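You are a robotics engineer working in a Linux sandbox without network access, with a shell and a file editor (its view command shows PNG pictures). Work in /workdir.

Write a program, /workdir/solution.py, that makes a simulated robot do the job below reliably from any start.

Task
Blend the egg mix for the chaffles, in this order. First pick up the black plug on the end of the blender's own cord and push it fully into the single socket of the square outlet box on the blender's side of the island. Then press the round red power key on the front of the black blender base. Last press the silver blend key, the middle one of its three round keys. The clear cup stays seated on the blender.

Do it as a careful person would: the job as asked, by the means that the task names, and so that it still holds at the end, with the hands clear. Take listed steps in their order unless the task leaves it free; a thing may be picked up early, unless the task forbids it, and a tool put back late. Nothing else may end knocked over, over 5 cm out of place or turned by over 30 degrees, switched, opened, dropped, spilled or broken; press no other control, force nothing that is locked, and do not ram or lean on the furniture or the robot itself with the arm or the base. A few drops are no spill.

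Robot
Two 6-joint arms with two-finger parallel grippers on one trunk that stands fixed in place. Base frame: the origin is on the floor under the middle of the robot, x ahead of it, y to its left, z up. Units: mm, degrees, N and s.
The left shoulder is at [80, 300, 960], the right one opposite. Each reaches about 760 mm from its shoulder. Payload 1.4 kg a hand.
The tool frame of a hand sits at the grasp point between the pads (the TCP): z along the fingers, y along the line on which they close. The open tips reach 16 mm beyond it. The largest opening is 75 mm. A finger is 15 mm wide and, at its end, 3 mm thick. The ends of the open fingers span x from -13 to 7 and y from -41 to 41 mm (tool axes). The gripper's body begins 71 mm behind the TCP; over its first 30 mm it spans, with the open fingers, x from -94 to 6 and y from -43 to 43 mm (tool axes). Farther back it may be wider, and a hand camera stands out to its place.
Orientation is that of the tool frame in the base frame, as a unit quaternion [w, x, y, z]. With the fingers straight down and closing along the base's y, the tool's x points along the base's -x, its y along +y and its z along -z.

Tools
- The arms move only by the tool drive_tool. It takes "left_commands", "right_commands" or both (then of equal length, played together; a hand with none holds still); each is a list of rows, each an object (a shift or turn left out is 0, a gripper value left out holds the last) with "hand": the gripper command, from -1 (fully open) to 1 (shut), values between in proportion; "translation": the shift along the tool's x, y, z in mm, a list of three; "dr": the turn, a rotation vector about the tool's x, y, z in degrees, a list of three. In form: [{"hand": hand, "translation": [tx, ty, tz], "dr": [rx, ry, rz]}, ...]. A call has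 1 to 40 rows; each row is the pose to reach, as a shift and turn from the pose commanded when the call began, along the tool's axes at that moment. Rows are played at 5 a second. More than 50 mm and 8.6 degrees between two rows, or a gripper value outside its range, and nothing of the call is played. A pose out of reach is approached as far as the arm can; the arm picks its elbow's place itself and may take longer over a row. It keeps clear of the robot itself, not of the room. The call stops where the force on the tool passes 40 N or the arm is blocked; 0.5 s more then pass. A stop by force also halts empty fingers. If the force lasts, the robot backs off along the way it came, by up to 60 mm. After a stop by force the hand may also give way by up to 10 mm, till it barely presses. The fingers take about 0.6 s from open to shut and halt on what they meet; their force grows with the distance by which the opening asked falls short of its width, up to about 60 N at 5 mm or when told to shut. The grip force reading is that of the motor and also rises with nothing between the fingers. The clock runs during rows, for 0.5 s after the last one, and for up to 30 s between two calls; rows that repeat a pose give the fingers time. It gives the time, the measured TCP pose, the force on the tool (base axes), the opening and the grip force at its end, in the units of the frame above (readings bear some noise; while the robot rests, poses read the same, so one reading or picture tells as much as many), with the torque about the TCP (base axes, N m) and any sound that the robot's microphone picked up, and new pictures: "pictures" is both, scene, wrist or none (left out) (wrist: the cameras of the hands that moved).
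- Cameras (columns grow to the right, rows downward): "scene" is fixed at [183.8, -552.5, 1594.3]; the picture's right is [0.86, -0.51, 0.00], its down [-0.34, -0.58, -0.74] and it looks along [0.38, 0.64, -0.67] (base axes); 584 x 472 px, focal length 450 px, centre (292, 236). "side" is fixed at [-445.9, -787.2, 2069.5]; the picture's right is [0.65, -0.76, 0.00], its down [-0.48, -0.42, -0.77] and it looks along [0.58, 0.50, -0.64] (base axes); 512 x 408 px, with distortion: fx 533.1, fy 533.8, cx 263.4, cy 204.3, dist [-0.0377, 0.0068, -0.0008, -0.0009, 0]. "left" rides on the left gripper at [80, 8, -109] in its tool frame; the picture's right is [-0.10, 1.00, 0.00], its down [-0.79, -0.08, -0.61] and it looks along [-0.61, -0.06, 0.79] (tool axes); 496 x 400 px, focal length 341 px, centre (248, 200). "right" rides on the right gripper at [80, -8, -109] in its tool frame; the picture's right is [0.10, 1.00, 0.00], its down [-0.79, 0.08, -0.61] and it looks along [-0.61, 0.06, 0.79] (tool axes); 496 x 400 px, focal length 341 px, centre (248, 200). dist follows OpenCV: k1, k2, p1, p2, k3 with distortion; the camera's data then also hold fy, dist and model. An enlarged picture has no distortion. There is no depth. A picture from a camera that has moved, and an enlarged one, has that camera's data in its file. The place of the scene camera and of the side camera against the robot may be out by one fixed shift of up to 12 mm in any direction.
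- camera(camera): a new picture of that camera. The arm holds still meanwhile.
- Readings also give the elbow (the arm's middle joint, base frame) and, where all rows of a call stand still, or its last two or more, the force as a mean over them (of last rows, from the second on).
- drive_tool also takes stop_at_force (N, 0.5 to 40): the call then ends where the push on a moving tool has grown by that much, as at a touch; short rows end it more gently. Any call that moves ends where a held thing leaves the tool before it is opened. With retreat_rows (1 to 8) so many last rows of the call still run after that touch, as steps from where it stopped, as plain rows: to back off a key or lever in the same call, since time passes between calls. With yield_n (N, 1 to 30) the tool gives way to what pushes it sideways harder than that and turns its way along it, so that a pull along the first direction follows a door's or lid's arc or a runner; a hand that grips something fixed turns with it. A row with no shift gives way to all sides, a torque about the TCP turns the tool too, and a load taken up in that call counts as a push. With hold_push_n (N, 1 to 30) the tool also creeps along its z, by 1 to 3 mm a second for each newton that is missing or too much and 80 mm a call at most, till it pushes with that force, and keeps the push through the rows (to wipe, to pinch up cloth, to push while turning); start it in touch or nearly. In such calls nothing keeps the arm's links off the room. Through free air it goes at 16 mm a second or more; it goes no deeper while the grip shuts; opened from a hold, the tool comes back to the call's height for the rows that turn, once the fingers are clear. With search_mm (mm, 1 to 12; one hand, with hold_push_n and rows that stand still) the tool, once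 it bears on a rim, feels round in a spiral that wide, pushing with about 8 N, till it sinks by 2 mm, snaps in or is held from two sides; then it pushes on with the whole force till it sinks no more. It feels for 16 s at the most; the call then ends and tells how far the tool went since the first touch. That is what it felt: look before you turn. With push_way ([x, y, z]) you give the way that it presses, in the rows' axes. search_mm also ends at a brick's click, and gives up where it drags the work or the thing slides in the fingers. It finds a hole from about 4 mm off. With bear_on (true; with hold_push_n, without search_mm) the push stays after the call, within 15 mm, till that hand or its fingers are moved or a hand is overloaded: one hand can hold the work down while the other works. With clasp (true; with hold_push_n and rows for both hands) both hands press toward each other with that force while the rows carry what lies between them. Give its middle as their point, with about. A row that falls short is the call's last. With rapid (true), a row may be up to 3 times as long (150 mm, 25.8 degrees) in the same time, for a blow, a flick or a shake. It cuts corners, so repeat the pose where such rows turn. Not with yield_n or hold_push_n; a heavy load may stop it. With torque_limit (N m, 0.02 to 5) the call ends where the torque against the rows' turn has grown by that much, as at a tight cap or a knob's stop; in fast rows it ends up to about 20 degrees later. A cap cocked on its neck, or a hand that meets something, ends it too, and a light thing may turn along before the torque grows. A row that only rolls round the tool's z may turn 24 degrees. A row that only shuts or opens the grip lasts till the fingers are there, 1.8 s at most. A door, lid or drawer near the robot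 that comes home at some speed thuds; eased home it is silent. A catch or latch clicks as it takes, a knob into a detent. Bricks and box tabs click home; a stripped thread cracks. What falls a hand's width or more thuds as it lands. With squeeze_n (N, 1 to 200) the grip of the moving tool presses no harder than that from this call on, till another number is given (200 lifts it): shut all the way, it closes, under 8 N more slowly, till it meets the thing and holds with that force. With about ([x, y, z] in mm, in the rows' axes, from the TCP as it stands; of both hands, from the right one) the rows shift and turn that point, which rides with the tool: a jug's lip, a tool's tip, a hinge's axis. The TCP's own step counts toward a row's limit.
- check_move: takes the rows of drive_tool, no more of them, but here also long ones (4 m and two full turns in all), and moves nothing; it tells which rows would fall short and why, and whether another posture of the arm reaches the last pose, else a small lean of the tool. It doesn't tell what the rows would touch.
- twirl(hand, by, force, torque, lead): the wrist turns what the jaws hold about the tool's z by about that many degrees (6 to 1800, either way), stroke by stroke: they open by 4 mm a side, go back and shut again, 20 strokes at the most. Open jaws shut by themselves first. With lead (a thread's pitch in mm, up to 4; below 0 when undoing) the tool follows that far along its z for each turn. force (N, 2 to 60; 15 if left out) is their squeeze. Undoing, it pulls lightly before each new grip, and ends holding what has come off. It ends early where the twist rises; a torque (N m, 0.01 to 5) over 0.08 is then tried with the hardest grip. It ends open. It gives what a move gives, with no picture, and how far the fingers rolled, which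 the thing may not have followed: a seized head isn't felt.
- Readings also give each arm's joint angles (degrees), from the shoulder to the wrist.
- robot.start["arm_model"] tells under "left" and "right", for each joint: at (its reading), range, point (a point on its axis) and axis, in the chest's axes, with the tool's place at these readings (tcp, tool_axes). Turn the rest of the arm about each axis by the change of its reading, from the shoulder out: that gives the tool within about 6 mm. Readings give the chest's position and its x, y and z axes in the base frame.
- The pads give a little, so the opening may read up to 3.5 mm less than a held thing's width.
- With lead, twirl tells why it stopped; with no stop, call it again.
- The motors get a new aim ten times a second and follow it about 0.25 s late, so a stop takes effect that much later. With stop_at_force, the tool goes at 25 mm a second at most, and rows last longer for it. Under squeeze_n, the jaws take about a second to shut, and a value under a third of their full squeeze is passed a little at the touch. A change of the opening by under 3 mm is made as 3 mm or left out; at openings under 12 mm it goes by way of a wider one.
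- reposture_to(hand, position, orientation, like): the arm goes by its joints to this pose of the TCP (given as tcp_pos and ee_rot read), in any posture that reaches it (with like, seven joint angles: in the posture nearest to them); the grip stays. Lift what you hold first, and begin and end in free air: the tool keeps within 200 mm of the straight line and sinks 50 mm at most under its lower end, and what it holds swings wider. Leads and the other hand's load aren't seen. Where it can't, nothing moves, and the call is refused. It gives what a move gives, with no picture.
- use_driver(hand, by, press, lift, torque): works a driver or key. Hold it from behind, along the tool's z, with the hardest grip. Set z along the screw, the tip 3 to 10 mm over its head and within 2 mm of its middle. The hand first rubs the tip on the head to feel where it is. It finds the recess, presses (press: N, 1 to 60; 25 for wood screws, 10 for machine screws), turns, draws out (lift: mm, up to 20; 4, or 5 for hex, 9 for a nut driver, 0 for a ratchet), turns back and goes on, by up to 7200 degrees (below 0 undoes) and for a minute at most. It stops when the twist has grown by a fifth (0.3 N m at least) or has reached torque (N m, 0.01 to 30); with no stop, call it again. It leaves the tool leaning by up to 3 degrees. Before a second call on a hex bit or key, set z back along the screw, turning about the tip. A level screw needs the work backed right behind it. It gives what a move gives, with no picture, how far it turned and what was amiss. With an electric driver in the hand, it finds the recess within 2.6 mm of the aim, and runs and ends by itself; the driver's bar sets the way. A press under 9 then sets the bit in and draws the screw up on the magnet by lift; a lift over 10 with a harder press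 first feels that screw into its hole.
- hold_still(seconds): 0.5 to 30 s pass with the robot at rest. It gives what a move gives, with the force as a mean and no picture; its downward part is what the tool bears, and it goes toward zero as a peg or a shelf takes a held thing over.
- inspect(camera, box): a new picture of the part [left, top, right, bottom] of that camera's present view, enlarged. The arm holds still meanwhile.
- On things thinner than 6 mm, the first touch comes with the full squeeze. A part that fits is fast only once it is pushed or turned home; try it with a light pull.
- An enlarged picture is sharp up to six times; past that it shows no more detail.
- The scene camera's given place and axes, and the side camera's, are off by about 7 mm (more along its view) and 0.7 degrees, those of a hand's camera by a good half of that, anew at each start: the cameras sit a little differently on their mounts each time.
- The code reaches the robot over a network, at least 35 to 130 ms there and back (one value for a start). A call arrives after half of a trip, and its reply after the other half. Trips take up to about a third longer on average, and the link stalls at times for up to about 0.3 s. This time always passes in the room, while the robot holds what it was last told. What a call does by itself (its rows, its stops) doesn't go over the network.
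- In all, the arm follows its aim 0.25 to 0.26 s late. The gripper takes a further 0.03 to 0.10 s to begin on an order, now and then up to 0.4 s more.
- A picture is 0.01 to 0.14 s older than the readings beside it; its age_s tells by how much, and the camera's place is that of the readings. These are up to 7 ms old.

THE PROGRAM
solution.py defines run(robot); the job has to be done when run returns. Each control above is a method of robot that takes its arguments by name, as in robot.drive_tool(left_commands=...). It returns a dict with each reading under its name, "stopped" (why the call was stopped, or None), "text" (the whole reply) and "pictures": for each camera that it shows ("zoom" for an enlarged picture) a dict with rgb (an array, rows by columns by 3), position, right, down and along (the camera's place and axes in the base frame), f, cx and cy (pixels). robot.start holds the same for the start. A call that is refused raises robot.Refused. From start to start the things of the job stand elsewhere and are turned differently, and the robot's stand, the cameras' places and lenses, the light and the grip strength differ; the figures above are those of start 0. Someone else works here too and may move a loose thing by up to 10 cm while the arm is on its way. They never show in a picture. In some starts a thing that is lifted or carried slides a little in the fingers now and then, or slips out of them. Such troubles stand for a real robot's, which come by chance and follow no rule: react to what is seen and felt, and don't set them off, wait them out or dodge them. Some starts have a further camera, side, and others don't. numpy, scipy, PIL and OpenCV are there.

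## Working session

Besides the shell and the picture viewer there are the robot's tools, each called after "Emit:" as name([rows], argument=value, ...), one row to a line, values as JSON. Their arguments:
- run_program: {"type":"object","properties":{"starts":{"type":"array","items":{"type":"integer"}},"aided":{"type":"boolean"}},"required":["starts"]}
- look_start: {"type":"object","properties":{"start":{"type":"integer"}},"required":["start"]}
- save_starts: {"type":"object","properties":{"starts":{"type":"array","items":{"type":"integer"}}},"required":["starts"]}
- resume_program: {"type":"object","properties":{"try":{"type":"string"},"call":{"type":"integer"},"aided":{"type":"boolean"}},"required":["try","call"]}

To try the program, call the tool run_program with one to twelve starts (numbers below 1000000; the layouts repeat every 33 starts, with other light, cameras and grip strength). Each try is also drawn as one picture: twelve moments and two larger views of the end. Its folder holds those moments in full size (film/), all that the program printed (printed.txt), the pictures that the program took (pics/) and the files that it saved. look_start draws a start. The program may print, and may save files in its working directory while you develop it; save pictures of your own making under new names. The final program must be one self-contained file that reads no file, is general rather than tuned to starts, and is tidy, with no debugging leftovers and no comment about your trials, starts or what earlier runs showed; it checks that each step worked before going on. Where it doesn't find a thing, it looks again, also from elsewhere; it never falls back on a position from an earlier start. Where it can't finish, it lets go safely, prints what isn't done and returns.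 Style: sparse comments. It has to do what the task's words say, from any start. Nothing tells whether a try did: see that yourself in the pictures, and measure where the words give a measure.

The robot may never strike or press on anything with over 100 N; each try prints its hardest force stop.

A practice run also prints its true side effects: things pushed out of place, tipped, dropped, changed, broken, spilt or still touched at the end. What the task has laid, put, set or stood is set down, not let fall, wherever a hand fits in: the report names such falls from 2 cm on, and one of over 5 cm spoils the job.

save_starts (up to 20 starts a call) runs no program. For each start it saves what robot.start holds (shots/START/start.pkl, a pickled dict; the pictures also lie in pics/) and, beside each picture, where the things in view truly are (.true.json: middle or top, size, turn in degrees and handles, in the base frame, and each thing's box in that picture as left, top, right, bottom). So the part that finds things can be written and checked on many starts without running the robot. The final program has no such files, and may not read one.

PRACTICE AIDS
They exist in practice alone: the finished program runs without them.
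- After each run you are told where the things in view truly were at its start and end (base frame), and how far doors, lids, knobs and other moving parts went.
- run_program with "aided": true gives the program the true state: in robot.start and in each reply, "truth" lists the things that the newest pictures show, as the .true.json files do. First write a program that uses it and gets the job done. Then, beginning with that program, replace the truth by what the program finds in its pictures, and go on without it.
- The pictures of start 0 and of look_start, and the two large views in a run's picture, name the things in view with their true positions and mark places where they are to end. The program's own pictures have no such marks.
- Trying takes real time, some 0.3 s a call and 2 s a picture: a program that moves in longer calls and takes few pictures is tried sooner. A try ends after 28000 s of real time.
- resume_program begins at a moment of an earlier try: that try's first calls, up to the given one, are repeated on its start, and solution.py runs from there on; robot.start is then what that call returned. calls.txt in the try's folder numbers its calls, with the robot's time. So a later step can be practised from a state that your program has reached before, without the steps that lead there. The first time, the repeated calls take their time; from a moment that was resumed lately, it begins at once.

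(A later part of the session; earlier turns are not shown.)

```bash
cd /workdir; cat src/c_view.py; cat dev/kin.py dev/lib.py dev/core.py dev/data.py dev/grid.py
```

```text
# ---------------------------------------------------------------- pictures

K1, K2, K3, K4 = 1.5, 2.0, 0.5, 2.0


class View:
    """A picture and its camera. hiders: (shape, pose) pairs that stand in the way."""

    def __init__(self, picture, hiders=()):
        self.rgb = picture['rgb']
        self.size = np.array(self.rgb.shape[1::-1])
        self.f = float(picture['f'])
        self.centre = np.array([picture['cx'], picture['cy']]) - 0.5
        axes = np.stack([picture[k] for k in ('right', 'down', 'along')], 1)
        self.frame = pose(picture['position'], Rotation.from_matrix(axes).as_matrix())
        self.hiders = list(hiders)
        self.tone = cv2.GaussianBlur(np.sqrt(self.rgb / np.float32(255) + 0.01), (0, 0), 0.6)
        fine = self.tone - cv2.GaussianBlur(self.tone, (0, 0), 2)
        self.rough = np.sqrt(sum((cv2.Sobel(fine, -1, *d) / 8) ** 2 for d in ((1, 0), (0, 1))).mean(2))
        # The level of noise and texture that an edge has to stand out from.
        self.grain = cv2.medianBlur(np.clip(self.rough * 8000, 4, 255).astype(np.uint8), 31) / np.float32(8000)
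        self.maps = {}

    @property
    def eye(self):
        return self.frame[:3, 3]

    def shift(self, T):
        self.frame = T @ self.frame
        self.hiders = [(shape, T @ place) for shape, place in self.hiders]

    def project(self, points):
        seen = apply(inv(self.frame), points)
        return seen[..., :2] / np.maximum(seen[..., 2:], 1) * self.f + self.centre

    def ray(self, pixel):
        flat = (np.asarray(pixel, float) - self.centre) / self.f
        return unit(np.concatenate([flat, np.ones_like(flat[..., :1])], -1) @ self.frame[:3, :3].T)

    def on_level(self, pixel, z):
        ray = self.ray(pixel)
        return self.eye + ray * (z - self.eye[2]) / np.minimum(ray[..., 2:], -1e-3)

    def shows(self, points, margin=4):
        pixels = self.project(points)
        seen = ((pixels > margin) & (pixels < self.size - margin)).all(1)
        for shape, place in self.hiders:
            back = inv(place)
            seen &= shape.depth(apply(back, self.eye), apply(back, points)) < 0
        return seen

    def profiles(self, pixels, normals, reach, contrast):
        """Strength (0 to 1) of a sharp edge at each pixel's distance along the normals."""
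        across = np.arange(-reach - 5, reach + 6)[None, None, :, None]
        along = np.arange(-3, 4)[None, :, None, None]
        n = normals[:, None, None]
        grid = (pixels[:, None, None] + across * n + along * n[..., ::-1] * [1, -1]).astype(np.float32)
        grid = grid.reshape(len(pixels), -1, 2)
        line = cv2.remap(self.tone, grid, None, cv2.INTER_LINEAR, borderMode=cv2.BORDER_REPLICATE)
        line = line.reshape(len(pixels), 7, -1, 3).mean(1)
        slope = (line[:, 2:] - line[:, :-2]) / 2
        sharp = slope[:, 4:-4] - (slope[:, 1:-7] + slope[:, 7:-1]) / 2
        sharp = np.where(sharp * slope[:, 4:-4] > 0, np.minimum(abs(sharp), abs(slope[:, 4:-4])), 0)
        power = (sharp ** 2).mean(2)
        around = cv2.dilate(power, np.ones((1, 5), np.uint8))
        u, v = pixels.round().astype(int).T
        return power / (around + (K1 * self.grain[v, u, None]) ** 2 + contrast ** 2)

    def evidence(self, cell, contrast):
        """Coarse maps of edges, one for each of 8 directions, and a last one of smooth grey."""
        if (cell, contrast) not in self.maps:
            size = tuple(int(n) for n in self.size // cell)
            pool = np.ones((2 * cell + 1,) * 2, np.uint8)
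            floor = (K2 * self.grain) ** 2 + contrast ** 2
            v, u = np.mgrid[-8:9, -8:9].astype(np.float32)
            maps = []
            for angle in np.arange(8) * np.pi / 8:
                n, t = u * np.cos(angle) + v * np.sin(angle), v * np.cos(angle) - u * np.sin(angle)
                narrow, wide = (n * np.exp(-0.5 * ((n / s) ** 2 + (t / 2.5) ** 2)) for s in (0.7, 2.2))
                kernel = narrow / (narrow * n).sum() - wide / (wide * n).sum()
                power = (cv2.filter2D(self.tone, -1, kernel.astype(np.float32)) ** 2).mean(2)
                maps.append(cv2.dilate(power / (power + floor), pool))
            usual = cv2.blur(np.mean(maps, 0), (9 * cell,) * 2)
            maps = [m - K3 * usual for m in maps]
            r, g, b = np.moveaxis(cv2.blur(self.tone, (5, 5)), 2, 0)
            smooth = 1 / (1 + (cv2.blur(self.rough, (5, 5)) / (K4 * np.percentile(self.grain, 10))) ** 2)
            maps.append(smooth - np.clip((r - b) / (r + b) * 10 - 1.5, 0, 1))
            maps = [m[cell // 2::cell, cell // 2::cell][:size[1], :size[0]] for m in maps]
            self.maps[cell, contrast] = np.clip(np.array(maps) * 100, -100, 100).astype(np.int8)
        return self.maps[cell, contrast]


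def edge_terms(view, shape, T, reach):
    """Edge profiles along the shape's outline, and how a change of pose moves each point."""
    points, normals = shape.outline(apply(inv(T), view.eye))
    points, normals = apply(T, points), normals @ T[:3, :3].T
    seen = view.shows(points)
    share = seen.mean()
    points, normals = points[seen], normals[seen]
    if len(points) < 12:
        return None
    pixels = view.project(points)
    tangent = view.project(points + 0.1 * np.cross(normals, unit(points - view.eye))) - pixels
    flat = unit(tangent[:, ::-1] * [1, -1])
    scale = ((view.project(points + 0.1 * normals) - pixels) * flat).sum(1) * 10
    lever = np.cross(points - T[:3, 3], normals) * np.pi / 180
    return view.profiles(pixels, flat, reach, shape.contrast), np.c_[normals, lever] * scale[:, None], share


def support(view, shape, T):
    """Mean edge strength on the visible outline, and the share of it that is visible."""
    terms = edge_terms(view, shape, T, 1)
    return (0.0, 0.0) if terms is None else (terms[0].max(1).mean(), terms[2])


def fit(views, shape, T, trust=(20, 10), slack=None, start=None, blur=(2, 1.2, 0.7, 0.4, 0.2)):
    """Fit a shape's pose to the edges in several views.

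    trust: how far (mm, degrees) the pose may lie from T; slack: the same for what each
    view sees, from the common pose. Returns the common pose and each view's own.
    """
    def weight(sigma):
        sigma = np.asarray(sigma, float)
        return np.diag(1 / (np.repeat(sigma, 3) if len(sigma) == 2 else sigma) ** 2)

    prior, count = T, len(views)
    own = [S.copy() for S in start or [T] * count]
    slack = [weight(s) for s in slack or [(0.02, 0.02)] * count]
    for width in blur:
        terms = []
        for view, S in zip(views, own):
            sigma = max(0.8, width * view.f / np.linalg.norm(S[:3, 3] - view.eye))
            reach = int(2.5 * sigma + 2)
            terms.append((edge_terms(view, shape, S, reach), sigma, np.arange(-reach, reach + 1)))
        step = np.zeros((count + 1, 6))
        for _ in range(5):
            A, b = np.zeros((count + 1, 6, count + 1, 6)), np.zeros((count + 1, 6))
            A[0, :, 0] += weight(trust)
            b[0] += weight(trust) @ offset(T, prior)
            for i, (found, sigma, s) in enumerate(terms, 1):
                W, apart = slack[i - 1], offset(T, own[i - 1])
                A[0, :, 0] += W
                A[i, :, i] += W
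                A[0, :, i] -= W
                A[i, :, 0] -= W
                b[0] += W @ apart
                b[i] -= W @ apart
                if found is not None:
                    strength, J, _ = found
                    near = strength ** 2 * np.exp(-0.5 * ((s - (J @ step[i])[:, None]) / sigma) ** 2)
                    mass = near.sum(1) + 1e-9
                    w = mass / (mass + 0.25) / (sigma ** 2 + 1)
                    A[i, :, i] += J.T @ (J * w[:, None])
                    b[i] += J.T @ (w * (near @ s) / mass)
            step = np.linalg.solve(A.reshape(b.size, -1), b.ravel()).reshape(-1, 6)
        T, *own = [nudged(S, d[:3], d[3:]) for S, d in zip([T] + own, step)]
    return T, own


def scan(view, shape, poses, span, grain=1.0):
    """Slide each pose across the picture by up to span mm; gives scores and the best places."""
    poses = np.array(poses)
    middles = poses[:, :3, :3] @ shape.middle + poses[:, :3, 3]
    scale = view.f / np.median((middles - view.eye) @ view.frame[:3, 2])
    cell = max(1, round(grain * scale))
    half = int(np.ceil(span * scale / cell))
    side = 2 * half + 1
    maps = np.pad(view.evidence(cell, shape.contrast), ((0, 0), (side, side), (side, side)))
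    windows = sliding_window_view(maps, (side, side), axis=(1, 2))
    towards = np.einsum('nji,nj->ni', poses[:, :3, :3], unit(middles - view.eye))
    edge, normal, fill = (np.array(part) @ poses[:, :3, :3].transpose(0, 2, 1)
                          for part in zip(*map(shape.sketch, towards)))
    points = np.concatenate([edge, fill], 1) + poses[:, None, :3, 3]
    pixels = view.project(points)
    count = edge.shape[1]
    tangent = np.cross(normal, unit(points[:, :count] - view.eye))
    du, dv = np.moveaxis(view.project(points[:, :count] + tangent) - pixels[:, :count], 2, 0)
    kind = np.full(points.shape[:2], 8)
    kind[:, :count] = np.round(np.arctan2(du, -dv) * 8 / np.pi).astype(int) % 8
    corner = np.clip((pixels + 0.5) // cell + side - half, 0, np.array(windows.shape[2:0:-1]) - 1).astype(int)
    scores, places = [], []
    for i in range(0, len(poses), 50):
        total = windows[kind[i:i + 50], corner[i:i + 50, :, 1], corner[i:i + 50, :, 0]]
        total = total.sum(1, dtype=np.int16).reshape(len(total), -1)
        scores.append(total.max(1) / (100 * kind.shape[1]))
        places.append(total.argmax(1))
    slide = (np.stack(np.divmod(np.concatenate(places), side)[::-1], 1) - half) * cell
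    reach = np.linalg.norm(middles - view.eye, axis=1, keepdims=True)
    poses[:, :3, 3] += view.eye + view.ray(view.project(middles) + slide) * reach - middles
    return np.concatenate(scores), poses


import numpy as np, pickle
from scipy.spatial.transform import Rotation as Rot
from scipy.optimize import least_squares
def rv(v): return Rot.from_rotvec(v).as_matrix()
class Kin:
    def __init__(s,start,side):
        m=start['arm_model'][side]; c=np.array(start['chest position'])
        s.idx=[0,1,3,4,5,6]
        s.at=np.array(m['at'])[s.idx]; s.rng=np.array(m['range'])[s.idx]
        s.pt=np.array(m['point'])[s.idx]+c; s.ax=np.array(m['axis'])[s.idx]
        s.ax/=np.linalg.norm(s.ax,axis=1)[:,None]
        s.tcp=np.array(m['tcp'])+c; s.R=Rot.from_matrix(np.array(m['tool_axes']).T).as_matrix()
    def fk(s,q):
        R=np.eye(3);t=np.zeros(3);P=[];A=[]
        for p,a,d in zip(s.pt,s.ax,np.radians(q-s.at)):
            P.append(R@p+t);A.append(R@a)
            K=np.array([[0,-a[2],a[1]],[a[2],0,-a[0]],[-a[1],a[0],0]])
            r=np.eye(3)+np.sin(d)*K+(1-np.cos(d))*K@K
            t=t+R@(p-r@p);R=R@r
        return R@s.tcp+t,R@s.R,np.array(P),np.array(A)
    def ik(s,p,R,q=None,n=40):
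        q=s.at.copy() if q is None else q.copy()
        for i in range(n):
            x,r,P,A=s.fk(q)
            e=np.r_[p-x,200*Rot.from_matrix(R@r.T).as_rotvec()]
            if np.linalg.norm(e)<.2: break
            J=np.vstack([np.cross(A,x-P).T,200*A.T])
            dq=np.degrees(J.T@np.linalg.solve(J@J.T+25*np.eye(6),e))
            dq*=min(1,25/np.abs(dq).max())
            q=np.clip(q+dq,s.rng[:,0],s.rng[:,1])
        return q,np.linalg.norm(e)
def hand(az,tilt,roll=0):
    R0=np.diag([-1.,1,-1])
    return rv([0,0,np.radians(az)])@rv([0,-np.radians(tilt),0])@R0@rv([0,0,np.radians(roll)])
if __name__=='__main__':
    st=pickle.load(open('shots/0/start.pkl','rb'))
    for side,p in [('left',(589,313,985)),('left',(660,313,985)),('left',(554,349,985)),('left',(600,80,950)),('left',(669,80,950)),('left',(580,-32,950)),('right',(600,80,950)),('right',(669,80,950)),('right',(640,163,950)),('left',(500,80,1030)),('right',(500,80,1030))]:
        k=Kin(st,side); print(side,p)
        print('     '+''.join(f'{a:4d}' for a in range(-130,131,10)))
        for t in (0,15,30,40,50,60,70,90):
            row=''
            for a in range(-130,131,10):
                q,e=k.ik(np.array(p,float),hand(a,t))
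                m=np.minimum(q-k.rng[:,0],k.rng[:,1]-q).min()
                row+=f'{int(m):4d}' if e<1 else '   .'
            print(f'{t:4d} '+row)
import numpy as np, cv2, pickle, sys
sys.path.insert(0,'/workdir/dev')
from kin import *
np.set_printoptions(precision=1,suppress=True,linewidth=200)
def proj(p,X):
    d=np.array(X,float)-p['position']
    z=d@p['along']
    return np.stack([p['cx']+p['f']*(d@p['right'])/z,p['cy']+p['f']*(d@p['down'])/z],-1)
def quat(q): return Rot.from_quat(np.roll(q,-1)).as_matrix()
def logr(R): return Rot.from_matrix(R).as_rotvec()
class Bot:
    def __init__(s,robot):
        s.r=robot; s.last=dict(robot.start); s.log=[]
        st=robot.start if 'arm_model' in robot.start else pickle.load(open('/workdir/shots/0/start.pkl','rb'))
        s.kin={h:Kin(st,h) for h in('left','right')}
    def pose(s,h): return np.array(s.last[h+'_tcp_pos'],float),quat(s.last[h+'_ee_rot'])
    def call(s,name,**k):
        r=getattr(s.r,name)(**k); s.last.update(r); s.log.append((name,k,r)); return r
    def truth(s): return {t['name']:t for t in s.last['truth']}
    def move(s,h,p,R,hand=None,step=30,turn=6,hold=1,**k):
        p0,R0=s.pose(h); d=R0.T@(np.array(p,float)-p0); w=np.degrees(logr(R0.T@R))
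        n=max(1,int(np.ceil(max(np.linalg.norm(d)/step,np.linalg.norm(w)/turn))))
        rows=[dict(translation=(d*i/n).tolist(),dr=(w*i/n).tolist()) for i in list(range(1,n+1))+[n]*hold]
        if hand is not None:
            for r in rows: r['hand']=hand
        r=s.call('drive_tool',**{h+'_commands':rows},**k)
        p1,R1=s.pose(h)
        print(h,'err',p1-p,np.degrees(logr(R1@R.T)),'F',r[h+'_wrist_force'],'q',r[h+'_joint angles'],'w',r[h+'_grip_width'],r['stopped'])
        return r
    def zoom(s,cam,X,k=6):
        p=s.call('camera',camera=cam)['pictures'][cam]
        H,W=p['rgb'].shape[:2]; u=proj(p,X); w,h=W/k/2,H/k/2
        u=np.clip(u,[w,h],[W-w,H-h])
        return s.call('inspect',camera=cam,box=[int(u[0]-w),int(u[1]-h),int(u[0]+w),int(u[1]+h)])['pictures']['zoom']
    def save(s): pickle.dump((s.r.start,s.log),open('log.pkl','wb'))
import glob as _g
for _f in sorted(_g.glob('/workdir/src/*.py')): exec(compile(open(_f).read(),_f,'exec'))
np.set_printoptions(precision=2,suppress=True,linewidth=200)
import json,pickle
def pic(f):
    p=json.load(open(f[:-3]+'json')); p={k:np.array(v) for k,v in p.items()}; p['rgb']=cv2.imread(f)[:,:,::-1].copy(); return p
def draw(v,items,k=1,gamma=.7,crop=None):
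    im=(255*(v.rgb[:,:,::-1]/255.)**gamma).astype(np.uint8)
    if k!=1: im=cv2.resize(im,None,fx=k,fy=k,interpolation=cv2.INTER_CUBIC)
    im=np.ascontiguousarray(im)
    for (sh,T),c in zip(items,[(0,255,0),(0,0,255),(255,255,0),(255,0,255),(0,255,255)]*9):
        P=apply(T,sh.outline(apply(inv(T),v.eye))[0]); s=v.shows(P) if not any(sh is h[0] for h in v.hiders) else np.ones(len(P),bool)
        for u in (v.project(P[s])+.5)*k-.5: cv2.circle(im,(int(round(u[0])),int(round(u[1]))),0 if k<2 else 1,c,-1)
    if crop:
        sh,T=items[0]; u=(v.project(apply(T,sh.middle))+.5)*k
        im=cv2.getRectSubPix(im,crop,(float(round(u[0]))+.5,float(round(u[1]))+.5))
    return im
import sys; sys.path.insert(0,'/workdir/dev')
from lib import *
import glob
def load(d):
    st,log=pickle.load(open(d+'/log.pkl','rb'))
    T={t['name']:t for t in st['truth']}
    views=[]
    for n,a,r in log:
        if n=='camera': views.append(dict(cam=a['camera'],full=r['pictures'][a['camera']],tiles=[]))
        if n=='inspect': views[-1]['tiles'].append(r['pictures']['zoom'])
    return st,T,views
def stitch(v):
    a,b=v['tiles']; p=dict(a); p['rgb']=np.hstack([a['rgb'],b['rgb']]); return p
import sys,cv2,numpy as np
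def grid(files,out,cols=3,gamma=1.0,scale=1.0):
    ims=[]
    for f in files:
        im=cv2.imread(f) if isinstance(f,str) else f
        if gamma!=1: im=(255*(im/255.)**gamma).astype(np.uint8)
        if scale!=1: im=cv2.resize(im,None,fx=scale,fy=scale,interpolation=cv2.INTER_AREA if scale<1 else cv2.INTER_CUBIC)
        if isinstance(f,str): cv2.putText(im,f.split('/')[-1][:-4],(3,12),0,0.45,(0,255,0),1)
        ims.append(im)
    H=max(i.shape[0] for i in ims);W=max(i.shape[1] for i in ims)
    ims=[cv2.copyMakeBorder(i,0,H-i.shape[0],0,W-i.shape[1],0) for i in ims]
    while len(ims)%cols: ims.append(ims[0]*0)
    cv2.imwrite(out,np.vstack([np.hstack(ims[k:k+cols]) for k in range(0,len(ims),cols)]))
if __name__=='__main__':
    grid(sys.argv[5:],sys.argv[1],int(sys.argv[2]),float(sys.argv[3]),float(sys.argv[4]))
```

```bash
cd /workdir; cat dev/plugfit.py dev/sockfit.py dev/stiff.py dev/tune.py; cat solution.py
```

```text
import sys; sys.path.insert(0,'/workdir/dev')
from core import *
from grid import grid
def mk(p):
    b0,r0,z1,z2,a2,b2,r2,z3,a3,b3,r3,a4,b4,r4,k0,k1,pr,ch=p
    S=[(0,16-ch,b0-ch,r0-ch),(ch,16,b0,r0),(z1,16,b0,r0),(z2,a2,b2,r2),(z3,a3,b3,r3),(36,a4,b4,r4)]
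    P=[loft(*S[:3],S[3]),loft(*S[3:]),loft((36,k0,k0,k0),(48,k1,k1,k1))]
    for s in(-1,1): P+=[loft((0,pr,pr,pr),(-17,pr,pr,pr),(-19,1.2,1.2,1.2),at=(9.5*s,0),steps=4),loft((0,.75,3.2,0),(-12,.75,3.2,0),at=(6.35*s,0),steps=1)]
    return Shape(P,step=.8)
p0=np.array([10,5,8,14.5,13.5,9,5,28,14,9,5,7,7,5,5.2,3.9,2.4,1])
if __name__=='__main__':
    fs=['004_start1/pics/007','004_start1/pics/012','004_start1/pics/018','004_start1/pics/024','005_start1/pics/007','005_start1/pics/011','003_start1/pics/001','003_start1/pics/004']
    V=[View(pic(f'runs/{f}_zoom.png')) for f in fs]
    sh=mk(p0); Ts=[]
    for v in V:
        T0=pose([625,89,932.5],rot(Z*-90)); best=[]
        d=np.linalg.norm(T0[:3,3]-v.eye)
        for i in range(-4,5):
            for j in range(-4,5):
                T=nudged(T0,v.frame[:3,:2]@[i*3.5,j*3.5]); T,_=fit([v],sh,T,blur=(2.5,1.5,.8,.4,.2)); best.append((support(v,sh,T)[0],T))
        s,T=max(best,key=lambda b:b[0]); Ts.append(T); print(s,offset(T0,T),v.noise,sorted([round(b[0],2) for b in best])[::10])
    pickle.dump((fs,Ts),open('dev/pf.pkl','wb'))
    grid([draw(v,[(sh,T)],k=1.3,crop=(330,480)) for v,T in zip(V,Ts)],'view/a.png',4)
import sys; sys.path.insert(0,'/workdir/dev')
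from tune import *
from grid import grid
def disc(x,y,r,z=0): return loop(ring(z,r,r,r,(x,y),7)[np.r_[0:6,7:13,14:20,21:27]][np.r_[0:6,[6]+list(range(11,6,-1)),12:24]]) if 0 else loop(np.c_[x+r*np.cos(np.arange(24)*np.pi/12),y+r*np.sin(np.arange(24)*np.pi/12),np.full(24,z)])
def rect(x,y,a,b,z=0): return loop([(x-a,y-b,z),(x+a,y-b,z),(x+a,y+b,z),(x-a,y+b,z)])
def rounded(z0,z1,a,r):
    return loft((z0,a,a,r),*[(z1-r+r*np.sin(t),a-r+r*np.cos(t),a-r+r*np.cos(t),r*np.cos(t)+.01) for t in np.linspace(0,np.pi/2,4)],steps=4)
def mk(p,marks=True):
    r,t,a,rb,z0=p[:5]
    M=[]
    if marks:
        sx,w,l1,l2,gy,gr,cy,cr=p[5:];sy=0
        M=[(np.vstack([rect(sx,sy,w,l1),rect(-sx,sy,w,l2),disc(0,gy,gr),disc(0,cy,cr),disc(0,-cy,cr)]),Z)]
    return Shape([rounded(-t,0,42,r),rounded(z0,-t,a,rb)],M,step=1.2,contrast=.012)
p0=np.array([2.5,9,44,3,-44.,6.35,1.1,4.3,3.4,11.9,2.6,30,3.2])
def rectify(v,T,ext,k):
    g=np.stack(np.meshgrid(np.arange(-ext,ext,1/k)+.5/k,-np.arange(-ext,ext,1/k)-.5/k),-1); P=apply(T,np.dstack([g,0*g[...,0]]))
    im=cv2.remap(v.rgb[:,:,::-1],v.project(P).astype(np.float32),None,cv2.INTER_CUBIC)
    for t in range(-ext//10*10,ext,10):
        a=int((t+ext)*k); cv2.line(im,(a,0),(a,8),(0,255,0)); cv2.line(im,(0,a),(8,a),(0,255,0)); cv2.putText(im,str(t),(a-8,20),0,.35,(0,200,0)); cv2.putText(im,str(-t),(10,a+4),0,.35,(0,200,0))
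    return im
if __name__=='__main__':
    fs=[('008_start0/pics/010',(589,243)),('008_start27/pics/010',(554,349)),('008_start13/pics/010',(660,313)),('008_start9/pics/010',(589,313)),('006_start1/pics/022',(589,313)),('006_start1/pics/024',(589,313)),('003_start1/pics/002',(589,313)),('003_start1/pics/005',(589,313))]
    V=[View(pic(f'runs/{f}_zoom.png')) for f,_ in fs]
    sh=mk(p0); Ts=[]
    for v,(_,c) in zip(V,fs):
        T0=pose([*c,959],rot(Z*-45)); best=[]
        sc,P=scan(v,sh,[nudged(T0,v.frame[:3,2]*d,v.frame[:3,0]*a) for d in(-12,0,12) for a in (-3,0,3)],30,1.5)
        for T in P:
            T,_=fit([v],sh,T,trust=(15,4),blur=(2.5,1.5,.8,.4,.2)); best.append((support(v,sh,T)[0],T))
        s,T=max(best,key=lambda b:b[0]); Ts.append(T); print(s,offset(T0,T))
    p,Ts=tune(mk,p0,V,Ts,'r,t,a,rb,z0,sx,w,l1,l2,gy,gr,cy,cr',steps=(1,.5,.25,.1))
    sh=mk(p)
    pickle.dump((fs,Ts,p),open('dev/sf.pkl','wb'))
    grid([draw(v,[(sh,T)],k=1,crop=(460,400)) for v,T in zip(V,Ts)]+[rectify(V[i],Ts[i],46,5) for i in (0,1,6,7)],'view/a.png',4)
import sys; sys.path.insert(0,'/workdir/dev')
from lib import *
st,log=pickle.load(open(sys.argv[1]+'/log.pkl','rb'))
k=Kin(st,'left'); 
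p=np.array(st['left_tcp_pos']);R=quat(st['left_ee_rot']); qc=k.at.copy()
D=[];T=[]
np.set_printoptions(precision=2)
for n,a,r in log:
    if 'left_commands' not in a: continue
    row=a['left_commands'][-1]
    p=p+R@row.get('translation',[0,0,0]); R=R@rv(np.radians(row.get('dr',[0,0,0])))
    qc,e=k.ik(p,R,qc)
    q=np.array(r['left_joint angles'])[k.idx]; x,Rm,P,A=k.fk(q)
    F=np.array(r['left_wrist_force']);M=np.array(r['left_moment'])
    tau=np.cross(A,x-P)@F/1000+A@M
    D.append(qc-q);T.append(tau)
    if len(D)<20: print(qc-q,tau,round(e,1), x-r['left_tcp_pos'])
D=np.array(D);T=np.array(T)
for j in range(6):
    c=np.polyfit(np.radians(D[:,j]),T[:,j],1); print(j,c,np.std(T[:,j]-np.polyval(c,np.radians(D[:,j]))),np.std(T[:,j]))
from core import *
def resid(v,sh,T,reach=3):
    t=edge_terms(v,sh,T,reach)
    if t is None: return 0
    st=t[0]; s=np.arange(-reach,reach+1); w=st**3*np.exp(-.5*(s/2)**2)
    m=(w@s)/(w.sum(1)+1e-9); return (st.max(1)*np.exp(-.5*(m/.8)**2)).mean()
def tune(mk,p,V,Ts,names,steps=(.4,.2,.1),free=None,**kw):
    p=p.astype(float).copy()
    def ev(p,refit=True):
        sh=mk(p); out=[fit([v],sh,T,blur=(.25,.12),**kw)[0] if refit else T for v,T in zip(V,Ts)]
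        return np.mean([resid(v,sh,T) for v,T in zip(V,out)]),out
    best,Ts=ev(p); print(best)
    for st in steps:
        for i in free or range(len(p)):
            for sg in (1,-1):
                ok=False
                while True:
                    q=p.copy(); q[i]+=sg*st
                    s,o=ev(q)
                    if s>best+3e-4: best,p,Ts,ok=s,q,o,True
                    else: break
                if ok: break
        print(round(best,3),dict(zip(names.split(','),p.round(2).tolist())),flush=True)
    return p,Ts
import sys; sys.path.insert(0,'/workdir/dev')
from lib import *
def polar(h,az,r,z):
    a=np.radians(az); return np.array([60+r*np.cos(a),(300 if h=='left' else -300)+r*np.sin(a),z])
def run(robot):
    b=Bot(robot); T=b.truth()
    for h in ('left','right'):
        p,R=b.pose(h); b.move(h,[min(p[0]-20,350),p[1],1085],hand(0,25),step=45)
    def tiles(h):
        b.call('camera',camera=h)
        for x in (0,248): b.call('inspect',camera=h,box=[x,0,x+248,200])
    b.move('right',polar('right',28,380,1090),hand(35,35),step=45,turn=8); tiles('right')
    b.move('left',polar('left',3,400,1100),hand(3,22),step=45,turn=8); b.call('camera',camera='left'); b.call('inspect',camera='left',box=[100,0,396,238])
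    b.move('left',polar('left',-24,430,1085),hand(-24,28),step=45,turn=8); tiles('left')
    b.move('left',polar('left',-8,470,1085),hand(-50,38),step=45,turn=8); tiles('left')
    b.save()
```

View /workdir/start0/pics/000_scene.png

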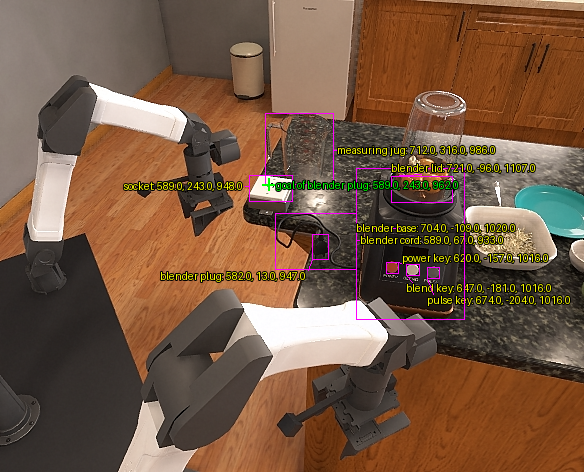

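```bash
cd /workdir; python dev/grid.py view/a.png 3 1.0 1.0 runs/008_start0/pics/010_zoom.png runs/008_start27/pics/010_zoom.png runs/008_start13/pics/010_zoom.png runs/006_start1/pics/022_zoom.png runs/006_start1/pics/024_zoom.png runs/003_start1/pics/002_zoom.png; cat runs/006_start1/calls.txt | cut -c1-200; cat runs/007_start1/calls.txt | cut -c1-150 | head -50
```

```text
1 2.0 s drive_tool
2 4.0 s drive_tool
3 6.7 s drive_tool
4 7.7 s drive_tool
5 9.4 s drive_tool
6 10.3 s drive_tool
7 11.9 s drive_tool
8 14.3 s drive_tool
9 16.6 s drive_tool
10 19.6 s drive_tool
11 19.6 s camera
12 20.8 s drive_tool
13 20.8 s camera
14 21.8 s drive_tool
15 21.8 s camera
16 22.8 s drive_tool
17 22.8 s camera
18 22.9 s camera
19 22.9 s inspect
20 23.0 s camera
21 23.0 s inspect
22 23.1 s camera
23 23.1 s inspect
24 23.2 s camera
25 23.2 s inspect
26 42.6 s drive_tool
27 42.6 s camera
28 42.7 s camera
29 42.8 s inspect
30 42.8 s camera
31 42.9 s inspect
32 42.9 s camera
33 43.0 s inspect
34 43.0 s camera
35 43.1 s inspect
1 2.0 s drive_tool
2 4.5 s drive_tool
3 5.9 s drive_tool
4 6.8 s drive_tool
5 7.8 s drive_tool
6 8.8 s drive_tool
7 9.7 s drive_tool
8 10.7 s drive_tool
9 11.6 s drive_tool
10 12.6 s drive_tool
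11 13.5 s drive_tool
12 14.5 s drive_tool
13 15.4 s drive_tool
14 16.4 s drive_tool
15 17.3 s drive_tool
16 18.3 s drive_tool
17 19.2 s drive_tool
18 20.2 s drive_tool
19 21.2 s drive_tool
20 22.5 s drive_tool
21 26.5 s drive_tool
22 27.6 s drive_tool
23 28.6 s drive_tool
24 29.5 s drive_tool
25 30.5 s drive_tool
26 31.4 s drive_tool
27 32.4 s drive_tool
28 33.3 s drive_tool
29 34.3 s drive_tool
30 35.2 s drive_tool
31 36.2 s drive_tool
32 37.3 s drive_tool
33 38.2 s drive_tool
34 39.2 s drive_tool
35 40.1 s drive_tool
36 41.1 s drive_tool
37 42.0 s drive_tool
38 43.0 s drive_tool
39 44.1 s drive_tool
40 44.9 s drive_tool
41 45.6 s drive_tool
42 46.4 s drive_tool
43 47.1 s drive_tool
44 47.9 s drive_tool
45 48.6 s drive_tool
46 49.4 s drive_tool
47 50.2 s drive_tool
48 50.9 s drive_tool
49 51.7 s drive_tool
50 52.4 s drive_tool
```

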